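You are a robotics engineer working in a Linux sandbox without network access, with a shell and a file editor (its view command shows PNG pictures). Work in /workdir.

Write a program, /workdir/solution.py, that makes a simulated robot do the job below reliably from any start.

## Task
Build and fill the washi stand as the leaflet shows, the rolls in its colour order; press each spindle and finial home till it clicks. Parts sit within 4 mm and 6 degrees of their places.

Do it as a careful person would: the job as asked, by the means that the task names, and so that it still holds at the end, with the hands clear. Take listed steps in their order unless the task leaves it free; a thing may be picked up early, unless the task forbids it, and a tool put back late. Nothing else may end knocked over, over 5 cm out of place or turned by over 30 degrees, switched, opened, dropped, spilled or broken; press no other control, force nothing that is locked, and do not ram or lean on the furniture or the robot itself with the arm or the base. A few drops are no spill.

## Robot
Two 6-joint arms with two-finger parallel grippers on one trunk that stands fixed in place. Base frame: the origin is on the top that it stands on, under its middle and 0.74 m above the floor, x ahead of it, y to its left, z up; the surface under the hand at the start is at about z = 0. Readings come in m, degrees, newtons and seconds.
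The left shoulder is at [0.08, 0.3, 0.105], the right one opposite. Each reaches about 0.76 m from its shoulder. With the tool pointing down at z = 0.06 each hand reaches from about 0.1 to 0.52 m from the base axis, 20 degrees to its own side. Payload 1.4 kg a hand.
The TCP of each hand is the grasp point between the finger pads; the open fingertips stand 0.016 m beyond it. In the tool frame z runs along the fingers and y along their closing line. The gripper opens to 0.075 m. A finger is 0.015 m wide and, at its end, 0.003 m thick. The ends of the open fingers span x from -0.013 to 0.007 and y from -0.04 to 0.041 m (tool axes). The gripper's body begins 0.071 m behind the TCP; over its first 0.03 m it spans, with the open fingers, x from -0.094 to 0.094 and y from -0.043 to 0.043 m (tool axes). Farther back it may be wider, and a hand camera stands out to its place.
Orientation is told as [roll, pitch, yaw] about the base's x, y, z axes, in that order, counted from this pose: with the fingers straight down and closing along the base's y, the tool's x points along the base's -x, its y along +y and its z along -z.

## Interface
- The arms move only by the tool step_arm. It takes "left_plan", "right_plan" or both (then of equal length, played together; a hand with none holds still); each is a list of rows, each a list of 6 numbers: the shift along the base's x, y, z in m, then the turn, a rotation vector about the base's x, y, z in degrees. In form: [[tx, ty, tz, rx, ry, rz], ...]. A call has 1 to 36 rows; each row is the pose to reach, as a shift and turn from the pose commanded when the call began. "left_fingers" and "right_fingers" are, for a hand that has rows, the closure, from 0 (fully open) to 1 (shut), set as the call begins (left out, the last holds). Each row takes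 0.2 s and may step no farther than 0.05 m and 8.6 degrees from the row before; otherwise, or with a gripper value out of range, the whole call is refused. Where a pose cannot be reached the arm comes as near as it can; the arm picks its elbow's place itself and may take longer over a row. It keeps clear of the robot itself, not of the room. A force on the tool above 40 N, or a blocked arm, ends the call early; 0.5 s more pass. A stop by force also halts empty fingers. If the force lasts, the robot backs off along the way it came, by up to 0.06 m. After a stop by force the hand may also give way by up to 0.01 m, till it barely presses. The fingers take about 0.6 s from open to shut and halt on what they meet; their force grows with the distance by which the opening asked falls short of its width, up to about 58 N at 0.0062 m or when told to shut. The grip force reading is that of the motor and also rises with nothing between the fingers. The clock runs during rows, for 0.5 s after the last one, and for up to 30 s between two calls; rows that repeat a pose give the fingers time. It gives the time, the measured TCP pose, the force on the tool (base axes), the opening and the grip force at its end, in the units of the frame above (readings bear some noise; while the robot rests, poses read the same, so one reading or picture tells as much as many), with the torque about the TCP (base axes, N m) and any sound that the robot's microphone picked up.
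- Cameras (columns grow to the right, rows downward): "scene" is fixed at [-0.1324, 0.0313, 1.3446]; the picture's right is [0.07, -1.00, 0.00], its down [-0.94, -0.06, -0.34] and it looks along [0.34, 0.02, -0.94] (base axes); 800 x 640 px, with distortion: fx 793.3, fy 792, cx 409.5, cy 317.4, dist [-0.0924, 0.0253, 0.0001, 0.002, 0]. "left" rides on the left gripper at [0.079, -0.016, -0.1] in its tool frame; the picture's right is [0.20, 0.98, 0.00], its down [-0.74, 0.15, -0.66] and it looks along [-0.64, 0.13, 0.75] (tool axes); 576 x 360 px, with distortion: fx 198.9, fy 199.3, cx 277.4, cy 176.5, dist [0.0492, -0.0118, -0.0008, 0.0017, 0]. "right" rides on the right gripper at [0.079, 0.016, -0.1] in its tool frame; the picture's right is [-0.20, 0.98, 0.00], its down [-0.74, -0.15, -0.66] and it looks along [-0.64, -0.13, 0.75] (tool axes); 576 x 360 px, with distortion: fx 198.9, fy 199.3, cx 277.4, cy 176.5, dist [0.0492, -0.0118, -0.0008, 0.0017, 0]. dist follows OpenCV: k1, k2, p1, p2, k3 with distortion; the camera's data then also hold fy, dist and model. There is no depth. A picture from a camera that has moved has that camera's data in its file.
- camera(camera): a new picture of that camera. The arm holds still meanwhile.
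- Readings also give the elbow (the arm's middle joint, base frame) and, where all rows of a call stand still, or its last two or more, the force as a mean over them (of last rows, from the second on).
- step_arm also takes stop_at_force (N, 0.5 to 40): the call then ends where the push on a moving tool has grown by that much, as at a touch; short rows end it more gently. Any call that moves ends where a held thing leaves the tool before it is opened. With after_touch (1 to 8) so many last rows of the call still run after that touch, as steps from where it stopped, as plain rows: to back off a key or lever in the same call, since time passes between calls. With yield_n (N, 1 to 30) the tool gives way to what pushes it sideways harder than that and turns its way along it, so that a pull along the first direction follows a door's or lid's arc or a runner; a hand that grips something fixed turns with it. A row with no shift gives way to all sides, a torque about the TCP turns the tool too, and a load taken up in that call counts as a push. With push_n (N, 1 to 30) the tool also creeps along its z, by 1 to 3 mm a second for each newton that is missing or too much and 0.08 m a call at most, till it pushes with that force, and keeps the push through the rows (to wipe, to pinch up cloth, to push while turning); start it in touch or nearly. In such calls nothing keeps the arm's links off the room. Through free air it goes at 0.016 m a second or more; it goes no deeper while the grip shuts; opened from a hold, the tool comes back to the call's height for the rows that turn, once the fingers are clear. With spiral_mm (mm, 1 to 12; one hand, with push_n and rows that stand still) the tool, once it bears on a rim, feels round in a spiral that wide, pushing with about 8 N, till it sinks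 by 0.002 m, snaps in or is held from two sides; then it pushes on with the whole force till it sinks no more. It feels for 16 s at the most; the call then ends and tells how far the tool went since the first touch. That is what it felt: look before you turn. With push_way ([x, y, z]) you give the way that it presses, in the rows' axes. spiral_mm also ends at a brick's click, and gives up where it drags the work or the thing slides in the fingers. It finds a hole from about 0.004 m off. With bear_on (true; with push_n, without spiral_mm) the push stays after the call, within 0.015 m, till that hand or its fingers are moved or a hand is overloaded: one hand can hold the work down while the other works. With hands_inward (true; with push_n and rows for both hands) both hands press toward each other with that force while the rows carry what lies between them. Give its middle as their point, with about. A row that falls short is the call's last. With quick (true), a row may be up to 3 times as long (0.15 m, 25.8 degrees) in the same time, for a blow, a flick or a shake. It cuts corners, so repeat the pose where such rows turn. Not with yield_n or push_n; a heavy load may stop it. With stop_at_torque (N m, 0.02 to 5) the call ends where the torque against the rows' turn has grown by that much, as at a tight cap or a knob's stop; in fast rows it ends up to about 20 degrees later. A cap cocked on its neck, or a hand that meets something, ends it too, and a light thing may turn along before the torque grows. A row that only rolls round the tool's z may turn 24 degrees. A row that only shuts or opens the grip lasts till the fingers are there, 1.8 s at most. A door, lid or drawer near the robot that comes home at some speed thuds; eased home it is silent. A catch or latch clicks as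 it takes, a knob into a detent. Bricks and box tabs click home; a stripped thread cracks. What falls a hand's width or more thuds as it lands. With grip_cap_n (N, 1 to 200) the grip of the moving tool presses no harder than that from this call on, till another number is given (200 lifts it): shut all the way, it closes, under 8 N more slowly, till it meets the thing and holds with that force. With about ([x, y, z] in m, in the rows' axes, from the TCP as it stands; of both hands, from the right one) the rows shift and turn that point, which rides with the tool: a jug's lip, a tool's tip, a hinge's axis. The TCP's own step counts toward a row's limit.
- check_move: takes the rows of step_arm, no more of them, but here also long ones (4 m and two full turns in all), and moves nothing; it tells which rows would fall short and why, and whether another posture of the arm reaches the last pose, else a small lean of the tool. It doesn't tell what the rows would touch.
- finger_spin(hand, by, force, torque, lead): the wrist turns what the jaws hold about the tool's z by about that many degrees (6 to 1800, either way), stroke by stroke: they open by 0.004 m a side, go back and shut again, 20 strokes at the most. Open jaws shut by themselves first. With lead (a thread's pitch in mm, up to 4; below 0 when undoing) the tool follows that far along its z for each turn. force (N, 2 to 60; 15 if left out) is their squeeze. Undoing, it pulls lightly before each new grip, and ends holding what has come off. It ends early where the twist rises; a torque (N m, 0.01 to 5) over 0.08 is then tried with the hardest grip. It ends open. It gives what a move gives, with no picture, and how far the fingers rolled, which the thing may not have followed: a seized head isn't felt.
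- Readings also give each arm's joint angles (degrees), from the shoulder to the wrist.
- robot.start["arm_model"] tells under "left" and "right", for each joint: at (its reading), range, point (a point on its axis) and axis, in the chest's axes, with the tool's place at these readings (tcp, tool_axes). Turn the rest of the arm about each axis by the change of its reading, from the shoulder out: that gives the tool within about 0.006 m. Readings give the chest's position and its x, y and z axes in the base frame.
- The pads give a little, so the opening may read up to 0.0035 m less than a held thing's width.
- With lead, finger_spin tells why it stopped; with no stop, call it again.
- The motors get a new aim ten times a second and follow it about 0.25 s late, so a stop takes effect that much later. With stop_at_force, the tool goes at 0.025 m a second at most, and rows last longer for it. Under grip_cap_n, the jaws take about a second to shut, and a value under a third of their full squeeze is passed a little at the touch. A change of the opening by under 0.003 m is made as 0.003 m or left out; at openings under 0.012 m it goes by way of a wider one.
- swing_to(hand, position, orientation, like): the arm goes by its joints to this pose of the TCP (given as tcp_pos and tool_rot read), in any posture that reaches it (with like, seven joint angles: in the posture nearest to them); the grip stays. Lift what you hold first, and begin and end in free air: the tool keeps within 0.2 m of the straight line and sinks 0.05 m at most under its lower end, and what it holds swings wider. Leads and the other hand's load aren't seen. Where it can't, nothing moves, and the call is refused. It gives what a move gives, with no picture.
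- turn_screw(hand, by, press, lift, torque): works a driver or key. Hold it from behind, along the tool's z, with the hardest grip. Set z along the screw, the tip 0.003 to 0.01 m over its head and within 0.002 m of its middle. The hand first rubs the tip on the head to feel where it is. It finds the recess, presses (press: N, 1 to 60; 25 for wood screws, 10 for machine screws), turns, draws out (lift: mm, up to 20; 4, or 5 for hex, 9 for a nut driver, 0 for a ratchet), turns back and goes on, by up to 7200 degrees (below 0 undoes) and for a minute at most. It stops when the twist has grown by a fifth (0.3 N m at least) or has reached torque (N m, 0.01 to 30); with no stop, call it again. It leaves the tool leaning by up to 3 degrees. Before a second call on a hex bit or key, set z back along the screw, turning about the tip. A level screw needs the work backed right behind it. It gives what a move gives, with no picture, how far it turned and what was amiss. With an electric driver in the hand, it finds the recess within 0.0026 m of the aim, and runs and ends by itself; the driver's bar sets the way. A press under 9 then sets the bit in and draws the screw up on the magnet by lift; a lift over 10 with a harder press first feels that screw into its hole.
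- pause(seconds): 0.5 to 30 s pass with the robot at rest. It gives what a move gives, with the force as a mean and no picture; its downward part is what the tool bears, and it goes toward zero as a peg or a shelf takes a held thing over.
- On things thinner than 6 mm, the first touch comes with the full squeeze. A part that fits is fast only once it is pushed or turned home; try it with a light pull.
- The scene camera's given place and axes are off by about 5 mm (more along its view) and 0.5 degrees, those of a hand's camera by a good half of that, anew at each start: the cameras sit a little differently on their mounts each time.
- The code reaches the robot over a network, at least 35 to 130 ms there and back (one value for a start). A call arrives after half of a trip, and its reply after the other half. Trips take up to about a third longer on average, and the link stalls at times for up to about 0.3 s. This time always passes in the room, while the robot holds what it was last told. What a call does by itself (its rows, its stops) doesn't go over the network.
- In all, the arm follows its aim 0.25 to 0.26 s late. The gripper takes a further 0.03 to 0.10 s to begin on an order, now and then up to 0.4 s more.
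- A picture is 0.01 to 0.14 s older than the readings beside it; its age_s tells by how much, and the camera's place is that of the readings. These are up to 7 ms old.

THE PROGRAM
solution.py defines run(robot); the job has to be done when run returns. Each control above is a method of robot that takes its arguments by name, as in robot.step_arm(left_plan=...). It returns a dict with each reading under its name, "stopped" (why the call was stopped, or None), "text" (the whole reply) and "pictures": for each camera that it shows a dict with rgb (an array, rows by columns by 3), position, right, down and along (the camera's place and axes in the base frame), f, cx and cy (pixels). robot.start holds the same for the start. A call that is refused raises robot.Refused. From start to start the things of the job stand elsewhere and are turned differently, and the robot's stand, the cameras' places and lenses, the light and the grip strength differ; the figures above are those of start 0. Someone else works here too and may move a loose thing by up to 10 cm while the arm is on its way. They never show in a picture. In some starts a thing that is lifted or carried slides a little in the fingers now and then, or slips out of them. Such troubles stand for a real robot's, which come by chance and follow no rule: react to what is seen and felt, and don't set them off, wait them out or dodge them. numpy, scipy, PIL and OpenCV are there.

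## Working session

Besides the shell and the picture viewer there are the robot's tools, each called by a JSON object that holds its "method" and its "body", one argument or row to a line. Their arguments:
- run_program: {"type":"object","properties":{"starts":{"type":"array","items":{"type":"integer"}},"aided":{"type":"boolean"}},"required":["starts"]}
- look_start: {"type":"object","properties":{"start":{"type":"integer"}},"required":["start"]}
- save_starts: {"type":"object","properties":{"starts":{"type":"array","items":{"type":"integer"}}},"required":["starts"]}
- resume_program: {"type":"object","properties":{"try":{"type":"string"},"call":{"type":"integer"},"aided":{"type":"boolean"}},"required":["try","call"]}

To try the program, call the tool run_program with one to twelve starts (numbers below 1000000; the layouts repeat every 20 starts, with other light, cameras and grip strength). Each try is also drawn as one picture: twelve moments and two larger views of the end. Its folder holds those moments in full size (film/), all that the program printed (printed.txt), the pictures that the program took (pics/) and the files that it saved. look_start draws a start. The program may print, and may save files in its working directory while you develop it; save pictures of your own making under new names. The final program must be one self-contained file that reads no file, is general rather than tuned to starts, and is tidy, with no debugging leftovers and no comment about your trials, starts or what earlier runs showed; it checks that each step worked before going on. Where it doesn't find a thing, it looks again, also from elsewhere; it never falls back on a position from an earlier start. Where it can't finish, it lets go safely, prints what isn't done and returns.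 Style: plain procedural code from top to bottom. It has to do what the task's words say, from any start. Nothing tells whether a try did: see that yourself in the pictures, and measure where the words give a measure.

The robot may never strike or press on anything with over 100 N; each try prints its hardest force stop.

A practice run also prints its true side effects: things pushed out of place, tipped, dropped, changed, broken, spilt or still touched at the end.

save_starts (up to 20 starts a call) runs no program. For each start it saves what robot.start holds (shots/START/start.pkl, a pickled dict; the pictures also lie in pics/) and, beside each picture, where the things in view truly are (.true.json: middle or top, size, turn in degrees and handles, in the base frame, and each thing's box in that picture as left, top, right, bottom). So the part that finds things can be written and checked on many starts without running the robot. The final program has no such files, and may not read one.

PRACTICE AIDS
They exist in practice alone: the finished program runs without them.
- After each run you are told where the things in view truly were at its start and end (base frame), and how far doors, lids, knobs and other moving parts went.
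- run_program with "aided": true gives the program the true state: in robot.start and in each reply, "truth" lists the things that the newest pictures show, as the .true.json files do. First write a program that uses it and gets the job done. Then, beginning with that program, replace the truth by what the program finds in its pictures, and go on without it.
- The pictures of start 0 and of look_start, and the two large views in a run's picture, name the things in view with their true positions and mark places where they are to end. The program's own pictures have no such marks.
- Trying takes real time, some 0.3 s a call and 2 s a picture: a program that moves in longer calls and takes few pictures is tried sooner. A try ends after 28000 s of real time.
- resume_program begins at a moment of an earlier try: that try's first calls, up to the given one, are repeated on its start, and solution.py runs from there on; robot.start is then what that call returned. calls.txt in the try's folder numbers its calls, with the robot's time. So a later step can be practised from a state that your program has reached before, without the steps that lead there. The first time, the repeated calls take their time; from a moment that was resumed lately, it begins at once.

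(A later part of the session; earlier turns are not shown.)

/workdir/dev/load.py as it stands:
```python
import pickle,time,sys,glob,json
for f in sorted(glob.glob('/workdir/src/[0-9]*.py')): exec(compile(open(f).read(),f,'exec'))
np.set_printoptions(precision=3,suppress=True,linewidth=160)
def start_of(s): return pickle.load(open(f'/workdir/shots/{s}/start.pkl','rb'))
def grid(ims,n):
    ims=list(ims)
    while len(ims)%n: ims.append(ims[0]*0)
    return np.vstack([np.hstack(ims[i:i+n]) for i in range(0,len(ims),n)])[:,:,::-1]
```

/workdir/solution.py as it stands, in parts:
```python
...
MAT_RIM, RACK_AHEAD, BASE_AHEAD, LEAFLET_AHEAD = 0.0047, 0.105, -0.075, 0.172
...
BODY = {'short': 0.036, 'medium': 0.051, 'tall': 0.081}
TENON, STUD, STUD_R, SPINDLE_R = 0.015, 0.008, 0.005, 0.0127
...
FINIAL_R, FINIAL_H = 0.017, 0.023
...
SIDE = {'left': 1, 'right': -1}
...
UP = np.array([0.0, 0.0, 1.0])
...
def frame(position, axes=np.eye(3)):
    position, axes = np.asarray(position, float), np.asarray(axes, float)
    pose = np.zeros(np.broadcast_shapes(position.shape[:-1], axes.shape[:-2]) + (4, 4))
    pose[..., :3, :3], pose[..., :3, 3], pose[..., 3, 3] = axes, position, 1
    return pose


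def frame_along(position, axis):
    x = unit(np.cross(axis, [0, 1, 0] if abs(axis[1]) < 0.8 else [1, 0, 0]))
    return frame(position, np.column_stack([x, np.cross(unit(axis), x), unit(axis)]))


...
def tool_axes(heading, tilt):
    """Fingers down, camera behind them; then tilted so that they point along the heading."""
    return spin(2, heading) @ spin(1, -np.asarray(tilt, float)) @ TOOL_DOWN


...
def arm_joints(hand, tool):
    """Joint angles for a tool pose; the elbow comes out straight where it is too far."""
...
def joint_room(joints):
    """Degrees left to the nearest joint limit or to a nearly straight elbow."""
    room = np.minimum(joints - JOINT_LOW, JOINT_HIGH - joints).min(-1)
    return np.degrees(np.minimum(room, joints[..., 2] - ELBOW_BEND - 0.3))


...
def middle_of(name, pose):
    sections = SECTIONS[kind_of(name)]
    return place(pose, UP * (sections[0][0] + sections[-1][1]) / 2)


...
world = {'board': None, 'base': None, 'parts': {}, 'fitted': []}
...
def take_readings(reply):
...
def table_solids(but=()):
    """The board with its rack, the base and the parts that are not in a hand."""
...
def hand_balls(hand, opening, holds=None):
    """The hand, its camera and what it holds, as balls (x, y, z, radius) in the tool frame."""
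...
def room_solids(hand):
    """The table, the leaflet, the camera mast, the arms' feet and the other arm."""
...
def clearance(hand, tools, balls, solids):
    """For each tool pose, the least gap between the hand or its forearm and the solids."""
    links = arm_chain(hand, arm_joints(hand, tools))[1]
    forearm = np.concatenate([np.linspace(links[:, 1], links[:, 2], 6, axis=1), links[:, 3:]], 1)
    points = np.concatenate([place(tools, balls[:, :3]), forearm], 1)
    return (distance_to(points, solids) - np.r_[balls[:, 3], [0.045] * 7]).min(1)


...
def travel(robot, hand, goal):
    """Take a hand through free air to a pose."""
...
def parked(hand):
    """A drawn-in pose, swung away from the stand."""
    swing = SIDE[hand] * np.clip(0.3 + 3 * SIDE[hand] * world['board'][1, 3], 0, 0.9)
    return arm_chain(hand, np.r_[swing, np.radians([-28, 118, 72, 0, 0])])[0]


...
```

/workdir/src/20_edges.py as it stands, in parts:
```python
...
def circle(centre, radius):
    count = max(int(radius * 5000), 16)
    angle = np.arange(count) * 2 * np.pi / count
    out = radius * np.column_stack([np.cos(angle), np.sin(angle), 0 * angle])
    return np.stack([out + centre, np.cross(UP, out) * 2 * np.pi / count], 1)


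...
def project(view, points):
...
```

```bash
cd /workdir; cat > dev/rec.py <<'E'

import pickle, time, copy
np.set_printoptions(precision=1,suppress=True,linewidth=160)
class Rec:
    """records every reply so that a run can be replayed offline"""
    def __init__(s,robot):
        s.r=robot; s.start=robot.start; s.Refused=robot.Refused; s.f=open('log.pkl','wb'); s.n=0; pickle.dump(('start',{},robot.start),s.f)
    def __getattr__(s,name):
        def call(**kw):
            r=getattr(s.r,name)(**kw); s.n+=1; pickle.dump((name,kw,r),s.f); s.f.flush(); s.last=r
            if 'truth' in r and r['truth']: s.truth=r['truth']
            return r
        return call
def overlay(view,edges,scale=2,colour=(255,0,255),im=None):
    if im is None: im=cv2.resize(np.clip(view['image'],0,255).astype(np.uint8),None,fx=scale,fy=scale,interpolation=cv2.INTER_CUBIC)
    for u,v in project(view,edges[:,0]): cv2.circle(im,(int(round((u+.5)*scale-.5)),int(round((v+.5)*scale-.5))),0,colour,-1)
    return im
E
cat >> dev/load.py <<'E'
exec(open('/workdir/dev/rec.py').read())
np.set_printoptions(precision=2)
def log_of(run):
    out=[]
    with open(glob.glob(f'/workdir/runs/{run}*/log.pkl')[0],'rb') as f:
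        while True:
            try: out.append(pickle.load(f))
            except EOFError: return out
E
ls runs/005_start0/pics | head -30; cat runs/005_start0/pics/$(ls runs/005_start0/pics | grep json | sed -n 5p); head -20 runs/005_start0/calls.txt
python3 - <<'E'
import cv2,glob,numpy as np
fs=sorted(glob.glob('/workdir/runs/005_start0/pics/*left.png'))
print(len(fs))
ims=[cv2.imread(f) for f in fs[2:11]]
cv2.imwrite('/workdir/v/a.png',np.vstack([np.hstack(ims[i:i+3]) for i in (0,3,6)]))
E
```

```text
000_left.json
000_left.png
000_right.json
000_right.png
000_scene.json
000_scene.png
003_left.json
003_left.png
004_left.json
004_left.png
007_left.json
007_left.png
009_left.json
009_left.png
013_left.json
013_left.png
027_left.json
027_left.png
031_left.json
031_left.png
045_left.json
045_left.png
049_left.json
049_left.png
063_left.json
063_left.png
067_left.json
067_left.png
081_left.json
081_left.png
{"position": [0.2055, 0.1227, 0.2159], "right": [0.5866, 0.8055, -0.0833], "down": [0.3845, -0.1865, 0.904], "along": [0.7127, -0.5624, -0.4191], "f": 198.9, "cx": 277.4, "cy": 176.5, "fy": 199.3, "dist": [0.0492, -0.0118, -0.0008, 0.0017, 0], "model": "radial", "age_s": 0.016}1 1.6 s step_arm
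2 3.8 s step_arm
3 3.9 s camera
4 4.1 s camera
5 6.1 s step_arm
6 6.2 s camera
7 8.9 s step_arm
8 8.9 s camera
9 10.0 s step_arm
10 12.0 s step_arm
11 12.1 s camera
12 13.0 s step_arm
13 13.8 s step_arm
14 14.6 s step_arm
15 15.4 s step_arm
16 16.2 s step_arm
17 17.0 s step_arm
18 17.8 s step_arm
19 18.5 s step_arm
20 19.3 s step_arm
13
```

View /workdir/v/a.png

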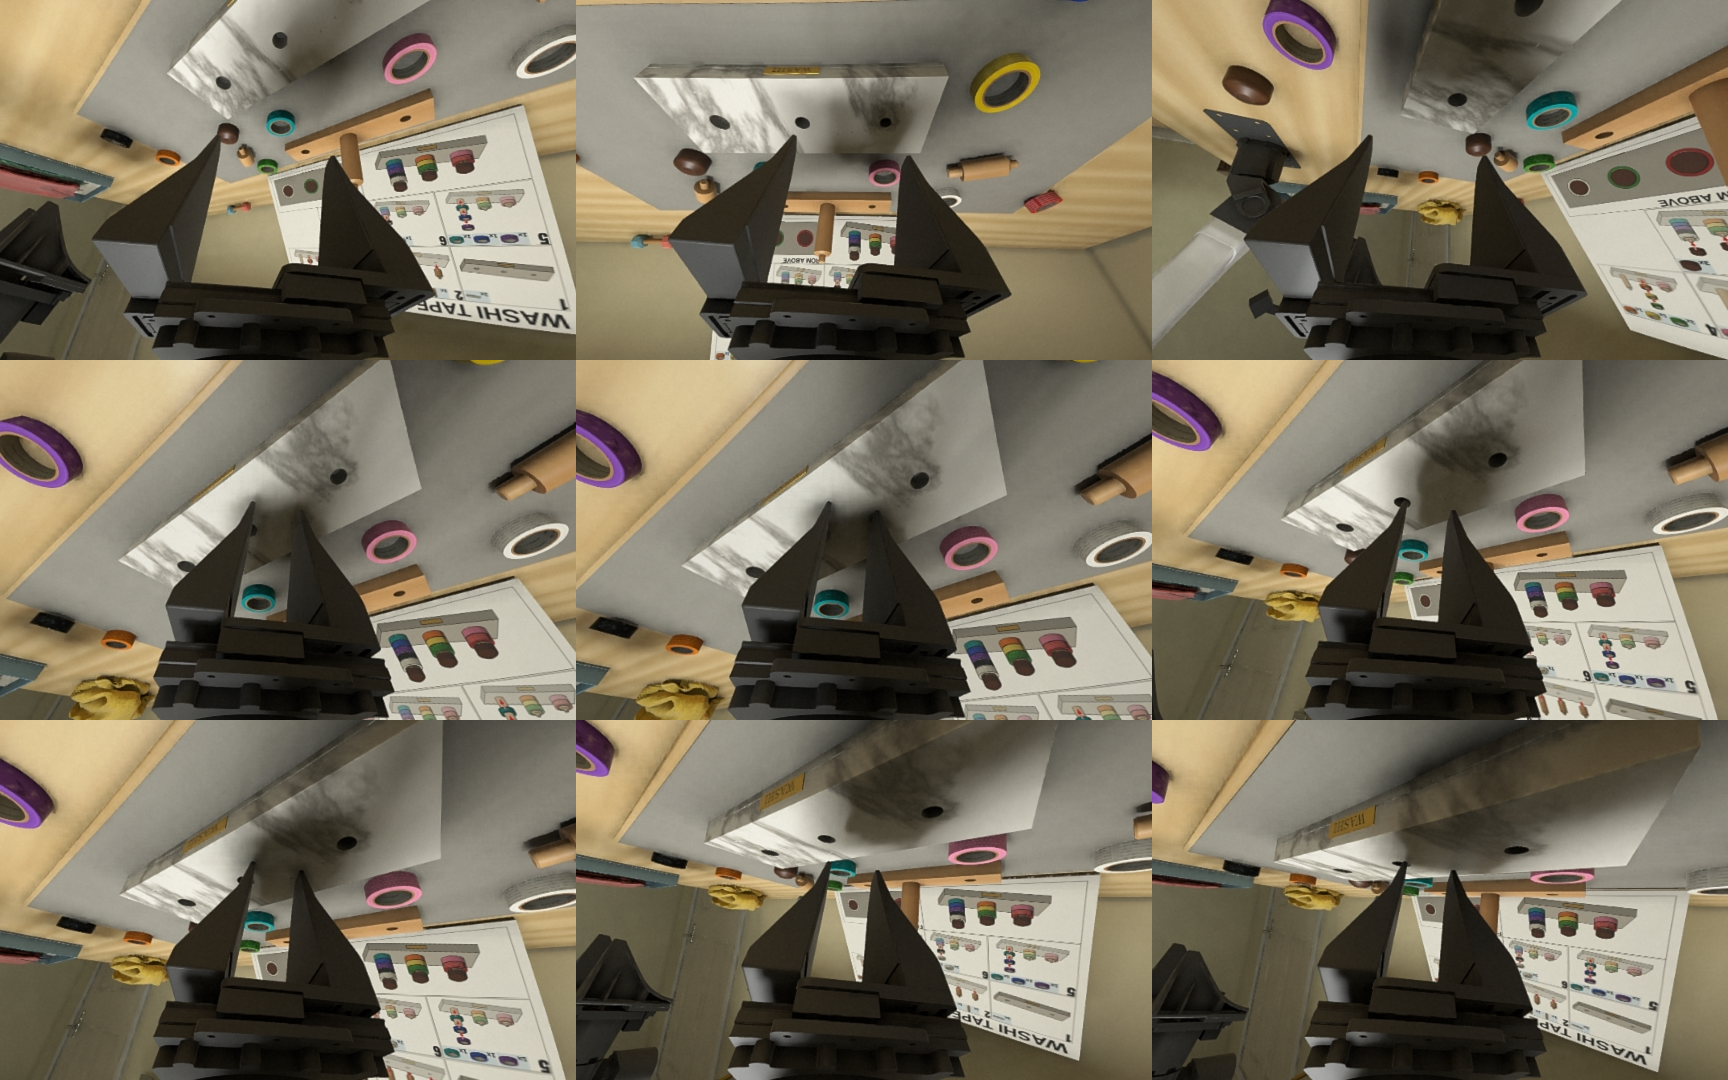

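```bash
cd /workdir; cat > dev/shim.py <<'E'

def truth_things(truth):
    return truth['things'] if isinstance(truth,dict) else truth
def truth_parts(truth):
    parts={}; k=0
    for t in truth_things(truth):
        c=np.array(t['centre'],float); n=t['name'].split()[0]
        if 'roll' in t['name']: parts[n]=frame(c)
        elif 'finial' in t['name']:
            k+=1; parts[f'finial {k}']=frame(c-[0,0,FINIAL_H/2])
        elif 'spindle' in t['name']:
            a=np.radians(t['yaw']-90); ax=UP if t['tilt']<45 else np.array([np.cos(a),np.sin(a),0])
            parts[n]=frame_along(c-ax*(BODY[n]+STUD-TENON)/2,ax)
    return parts
BOARDS=[(.37,.05),(.32,0),(.37,.05),(.37,-.05),(.37,-.05),(.37,-.05),(.32,-.05),(.32,0),(.32,-.1),(.37,.15),(.32,0),(.37,-.15),(.37,-.05),(.32,-.05),(.37,0),(.37,.15),(.32,-.1),(.37,-.1),(.37,.05),(.37,-.15)]
def truth_world(truth):
    world['parts']=truth_parts(truth); world['fitted']=[]
    c=world['parts']['tall'][:3,3]
    world['board']=frame([round(c[0]-RACK_AHEAD,2),round(c[1],2),0]); world['base']=world['board']@frame([BASE_AHEAD,0,0])
E
cat > dev/x2.py <<'E'

def run(robot):
    robot=Rec(robot); take_readings(robot.start); truth_world(robot.start['truth'])
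    rng=np.random.default_rng(0)
    for h in SIDE: travel(robot,h,parked(h))
    robot.camera(camera='scene')
    for h in SIDE:
        robot.camera(camera=h)
        M=world['base'][:3,3]; foot=np.array([0.06,0.3*SIDE[h],0])
        az=np.arctan2(*(M-foot)[1::-1])
        def ok(G): return joint_room(arm_joints(h,G))>6 and clearance(h,G[None],hand_balls(h,0.075),table_solids()+room_solids(h))[0]>0.04
        goals=[]
        for z in (0.17,0.12,0.10,0.10):
            for _ in range(300):
                G=frame(M+[rng.uniform(-.05,.05),rng.uniform(-.1,.1),z],tool_axes(az+np.radians(rng.uniform(-50,50)),np.radians(rng.uniform(0,30))))
                if ok(G): goals.append(G); break
        names=sorted(world['parts'],key=lambda n:np.linalg.norm(world['parts'][n][:3,3]-foot))[:9]
        names=[n for n in names if n!='tall']
        for n in sorted(names,key=lambda n:np.arctan2(*(world['parts'][n][:3,3]-foot)[1::-1])*SIDE[h]):
            c=middle_of(n,world['parts'][n]); a=np.arctan2(*(c-foot)[1::-1])
            for _ in range(200):
                G=frame(c,tool_axes(a+np.radians(rng.uniform(-70,70)),np.radians(rng.uniform(0,30))))@frame([0,0,-0.08])
                if ok(G) and abs(G[1,3]-world['board'][1,3])<0.45: goals.append(G); break
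        for G in goals:
            try: travel(robot,h,G)
            except Failed as e: print(e); continue
            robot.camera(camera=h)
        travel(robot,h,parked(h))
    robot.camera(camera='scene')
E
cat src/*.py dev/rec.py dev/shim.py dev/x2.py > solution.py; echo "exec(open('/workdir/dev/shim.py').read())" >> dev/load.py; df -h /workdir | tail -1
```

```text
/dev/vda        252G  1.6G   80G   2% /
```

{"method": "run_program", "body": {
  "starts": [20,21,27,29],
  "aided": true
}}

```text
start 20: the program ran to its end; ended at 63 s after 58 calls; force stops 0; side effects: none; picture: runs/006_start20/film.png
truly, at the start (base frame, m): pink washi roll middle [0.393, 0.138, 0.015], turned 109.0 degrees; red washi roll middle [0.471, 0.395, 0.013], turned 11.0 degrees; orange washi roll middle [0.357, -0.281, 0.015], turned 11.0 degrees; yellow washi roll middle [0.27, 0.222, 0.015], turned 132.0 degrees; green washi roll middle [0.494, -0.128, 0.015], turned -5.0 degrees; teal washi roll middle [0.398, -0.024, 0.015], turned -98.0 degrees; blue washi roll middle [0.196, 0.231, 0.012], turned -16.0 degrees; purple washi roll middle [0.171, -0.037, 0.008], turned -93.0 degrees; black washi roll middle [0.273, -0.295, 0.013], turned 31.0 degrees; white washi roll middle [0.459, 0.241, 0.015], turned -8.0 degrees; short beech spindle middle [0.433, -0.133, 0.02], turned -89.0 degrees; walnut finial middle [0.237, 0.409, 0.012], turned -144.0 degrees; medium beech spindle middle [0.375, 0.254, 0.02], turned -164.0 degrees; walnut finial middle [0.109, -0.116, 0.012], turned 28.0 degrees; tall beech spindle middle [0.475, 0.05, 0.06], turned 90.0 degrees; walnut finial middle [0.37, -0.111, 0.019], turned 83.0 degrees
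truly, at the end (base frame, m): pink washi roll middle [0.393, 0.138, 0.015], turned 109.0 degrees; red washi roll middle [0.471, 0.395, 0.013], turned 11.0 degrees; orange washi roll middle [0.357, -0.281, 0.015], turned 11.0 degrees; yellow washi roll middle [0.27, 0.222, 0.015], turned 132.0 degrees; green washi roll middle [0.494, -0.128, 0.015], turned -5.0 degrees; teal washi roll middle [0.398, -0.024, 0.015], turned -98.0 degrees; blue washi roll middle [0.196, 0.231, 0.012], turned -16.0 degrees; purple washi roll middle [0.171, -0.037, 0.008], turned -93.0 degrees; black washi roll middle [0.273, -0.295, 0.013], turned 31.0 degrees; white washi roll middle [0.459, 0.241, 0.015], turned -8.0 degrees; short beech spindle middle [0.433, -0.133, 0.02], turned -89.0 degrees; walnut finial middle [0.237, 0.409, 0.012], turned -144.0 degrees; medium beech spindle middle [0.375, 0.254, 0.02], turned -164.0 degrees; walnut finial middle [0.109, -0.116, 0.012], turned 28.0 degrees; tall beech spindle middle [0.475, 0.05, 0.06], turned 90.0 degrees; walnut finial middle [0.37, -0.111, 0.019], turned 83.0 degrees

start 21: the program ran to its end; ended at 66 s after 56 calls; force stops 0; side effects: none; picture: runs/006_start21/film.png
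truly, at the start (base frame, m): pink washi roll middle [0.327, -0.181, 0.015], turned 123.0 degrees; red washi roll middle [0.326, 0.359, 0.011], turned -148.0 degrees; orange washi roll middle [0.142, -0.062, 0.011], turned 66.0 degrees; yellow washi roll middle [0.15, 0.178, 0.012], turned 50.0 degrees; green washi roll middle [0.453, -0.211, 0.015], turned 156.0 degrees; teal washi roll middle [0.376, 0.15, 0.015], turned -29.0 degrees; blue washi roll middle [0.251, 0.355, 0.012], turned 69.0 degrees; purple washi roll middle [0.223, -0.32, 0.015], turned 120.0 degrees; black washi roll middle [0.023, -0.143, 0.008], turned 73.0 degrees; white washi roll middle [0.3, 0.18, 0.015], turned -75.0 degrees; short beech spindle middle [0.466, 0.049, 0.02], turned -19.0 degrees; walnut finial middle [0.436, 0.336, 0.019], turned -36.0 degrees; medium beech spindle middle [0.473, 0.003, 0.02], turned 161.0 degrees; walnut finial middle [0.223, -0.157, 0.019], turned -151.0 degrees; tall beech spindle middle [0.425, 0.0, 0.06], turned 90.0 degrees; walnut finial middle [0.376, -0.029, 0.019], turned 85.0 degrees
truly, at the end (base frame, m): pink washi roll middle [0.327, -0.181, 0.015], turned 123.0 degrees; red washi roll middle [0.326, 0.359, 0.011], turned -148.0 degrees; orange washi roll middle [0.142, -0.062, 0.011], turned 66.0 degrees; yellow washi roll middle [0.15, 0.178, 0.012], turned 50.0 degrees; green washi roll middle [0.453, -0.211, 0.015], turned 156.0 degrees; teal washi roll middle [0.376, 0.15, 0.015], turned -29.0 degrees; blue washi roll middle [0.251, 0.355, 0.012], turned 69.0 degrees; purple washi roll middle [0.223, -0.32, 0.015], turned 120.0 degrees; black washi roll middle [0.023, -0.143, 0.008], turned 73.0 degrees; white washi roll middle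 [0.3, 0.18, 0.015], turned -75.0 degrees; short beech spindle middle [0.466, 0.049, 0.02], turned -19.0 degrees; walnut finial middle [0.436, 0.336, 0.019], turned -36.0 degrees; medium beech spindle middle [0.473, 0.003, 0.02], turned 161.0 degrees; walnut finial middle [0.223, -0.157, 0.019], turned -151.0 degrees; tall beech spindle middle [0.425, 0.0, 0.06], turned 90.0 degrees; walnut finial middle [0.376, -0.029, 0.019], turned 85.0 degrees

start 27: the program ran to its end; ended at 54 s after 56 calls; force stops 0; side effects: none; picture: runs/006_start27/film.png
truly, at the start (base frame, m): pink washi roll middle [0.353, -0.186, 0.015], turned 173.0 degrees; red washi roll middle [0.411, 0.269, 0.015], turned 73.0 degrees; orange washi roll middle [0.157, -0.153, 0.014], turned 75.0 degrees; yellow washi roll middle [0.257, 0.358, 0.011], turned -163.0 degrees; green washi roll middle [0.433, -0.147, 0.015], turned -36.0 degrees; teal washi roll middle [0.404, 0.16, 0.015], turned 126.0 degrees; blue washi roll middle [0.217, 0.226, 0.015], turned -56.0 degrees; purple washi roll middle [0.157, -0.286, 0.014], turned -133.0 degrees; black washi roll middle [0.301, -0.299, 0.015], turned 63.0 degrees; white washi roll middle [0.345, -0.099, 0.015], turned -178.0 degrees; short beech spindle middle [0.384, 0.096, 0.02], turned -153.0 degrees; walnut finial middle [0.485, 0.312, 0.017], turned -102.0 degrees; medium beech spindle middle [0.321, 0.147, 0.02], turned 138.0 degrees; walnut finial middle [0.304, -0.412, 0.012], turned -44.0 degrees; tall beech spindle middle [0.425, 0.0, 0.06], turned 90.0 degrees; walnut finial middle [0.337, 0.062, 0.019], turned -61.0 degrees
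truly, at the end (base frame, m): pink washi roll middle [0.353, -0.186, 0.015], turned 173.0 degrees; red washi roll middle [0.411, 0.269, 0.015], turned 73.0 degrees; orange washi roll middle [0.157, -0.153, 0.014], turned 75.0 degrees; yellow washi roll middle [0.257, 0.358, 0.011], turned -163.0 degrees; green washi roll middle [0.433, -0.147, 0.015], turned -36.0 degrees; teal washi roll middle [0.404, 0.16, 0.015], turned 126.0 degrees; blue washi roll middle [0.217, 0.226, 0.015], turned -56.0 degrees; purple washi roll middle [0.157, -0.286, 0.014], turned -133.0 degrees; black washi roll middle [0.301, -0.299, 0.015], turned 63.0 degrees; white washi roll middle [0.345, -0.099, 0.015], turned -178.0 degrees; short beech spindle middle [0.384, 0.096, 0.02], turned -153.0 degrees; walnut finial middle [0.485, 0.312, 0.017], turned -102.0 degrees; medium beech spindle middle [0.321, 0.147, 0.02], turned 138.0 degrees; walnut finial middle [0.304, -0.412, 0.012], turned -44.0 degrees; tall beech spindle middle [0.425, 0.0, 0.06], turned 90.0 degrees; walnut finial middle [0.337, 0.062, 0.019], turned -61.0 degrees

start 29: the program ran to its end; ended at 59 s after 54 calls; force stops 0; side effects: none; picture: runs/006_start29/film.png
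truly, at the start (base frame, m): pink washi roll middle [0.384, 0.089, 0.015], turned 77.0 degrees; red washi roll middle [0.218, 0.226, 0.015], turned -4.0 degrees; orange washi roll middle [0.422, -0.256, 0.008], turned 159.0 degrees; yellow washi roll middle [0.376, 0.501, 0.012], turned -178.0 degrees; green washi roll middle [0.402, 0.181, 0.015], turned -32.0 degrees; teal washi roll middle [0.501, 0.292, 0.015], turned 46.0 degrees; blue washi roll middle [0.215, 0.142, 0.015], turned -87.0 degrees; purple washi roll middle [0.123, -0.088, 0.008], turned 72.0 degrees; black washi roll middle [0.084, 0.091, 0.008], turned 45.0 degrees; white washi roll middle [0.386, 0.361, 0.015], turned 177.0 degrees; short beech spindle middle [0.434, 0.25, 0.02], turned 106.0 degrees; walnut finial middle [0.459, 0.393, 0.019], turned -79.0 degrees; medium beech spindle middle [0.374, 0.0, 0.02], turned 173.0 degrees; walnut finial middle [0.276, -0.159, 0.019], turned 176.0 degrees; tall beech spindle middle [0.475, 0.15, 0.06], turned 90.0 degrees; walnut finial middle [0.369, 0.269, 0.019], turned -179.0 degrees
truly, at the end (base frame, m): pink washi roll middle [0.384, 0.089, 0.015], turned 77.0 degrees; red washi roll middle [0.218, 0.226, 0.015], turned -4.0 degrees; orange washi roll middle [0.422, -0.256, 0.008], turned 159.0 degrees; yellow washi roll middle [0.376, 0.501, 0.012], turned -178.0 degrees; green washi roll middle [0.402, 0.181, 0.015], turned -32.0 degrees; teal washi roll middle [0.501, 0.292, 0.015], turned 46.0 degrees; blue washi roll middle [0.215, 0.142, 0.015], turned -87.0 degrees; black washi roll middle [0.084, 0.091, 0.008], turned 45.0 degrees; white washi roll middle [0.386, 0.361, 0.015], turned 177.0 degrees; short beech spindle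 middle [0.434, 0.25, 0.02], turned 106.0 degrees; walnut finial middle [0.459, 0.393, 0.019], turned -79.0 degrees; medium beech spindle middle [0.374, 0.0, 0.02], turned 173.0 degrees; walnut finial middle [0.276, -0.159, 0.019], turned 176.0 degrees; tall beech spindle middle [0.475, 0.15, 0.06], turned 90.0 degrees; walnut finial middle [0.369, 0.269, 0.019], turned -179.0 degrees; marble base middle [0.295, 0.15, 0.018], turned -90.0 degrees
```

```bash
ls /workdir/runs
```

```text
002_start17
003_start0
004_start4
005_start0
006_start20
006_start21
006_start27
006_start29
```

```bash
cd /workdir; cat > /tmp/a.py <<'E'
exec(open('/workdir/dev/load.py').read())
ims=[]
for s in (20,21,27,29):
    L=log_of(f'006_start{s}')
    ims.append([r['pictures']['scene']['rgb'] for n,k,r in L if n=='camera' and k['camera']=='scene'][0])
cv2.imwrite('v/a.png',grid(ims,2))
ims=[]
for s in (21,27,29):
    L=log_of(f'006_start{s}')
    P=[r['pictures'][k['camera']]['rgb'] for n,k,r in L if n=='camera' and k['camera']!='scene']
    ims+=[P[i] for i in (6,9,19)]
cv2.imwrite('v/b.png',grid(ims,3))
E
python3 /tmp/a.py
```

```text
(no output)
```

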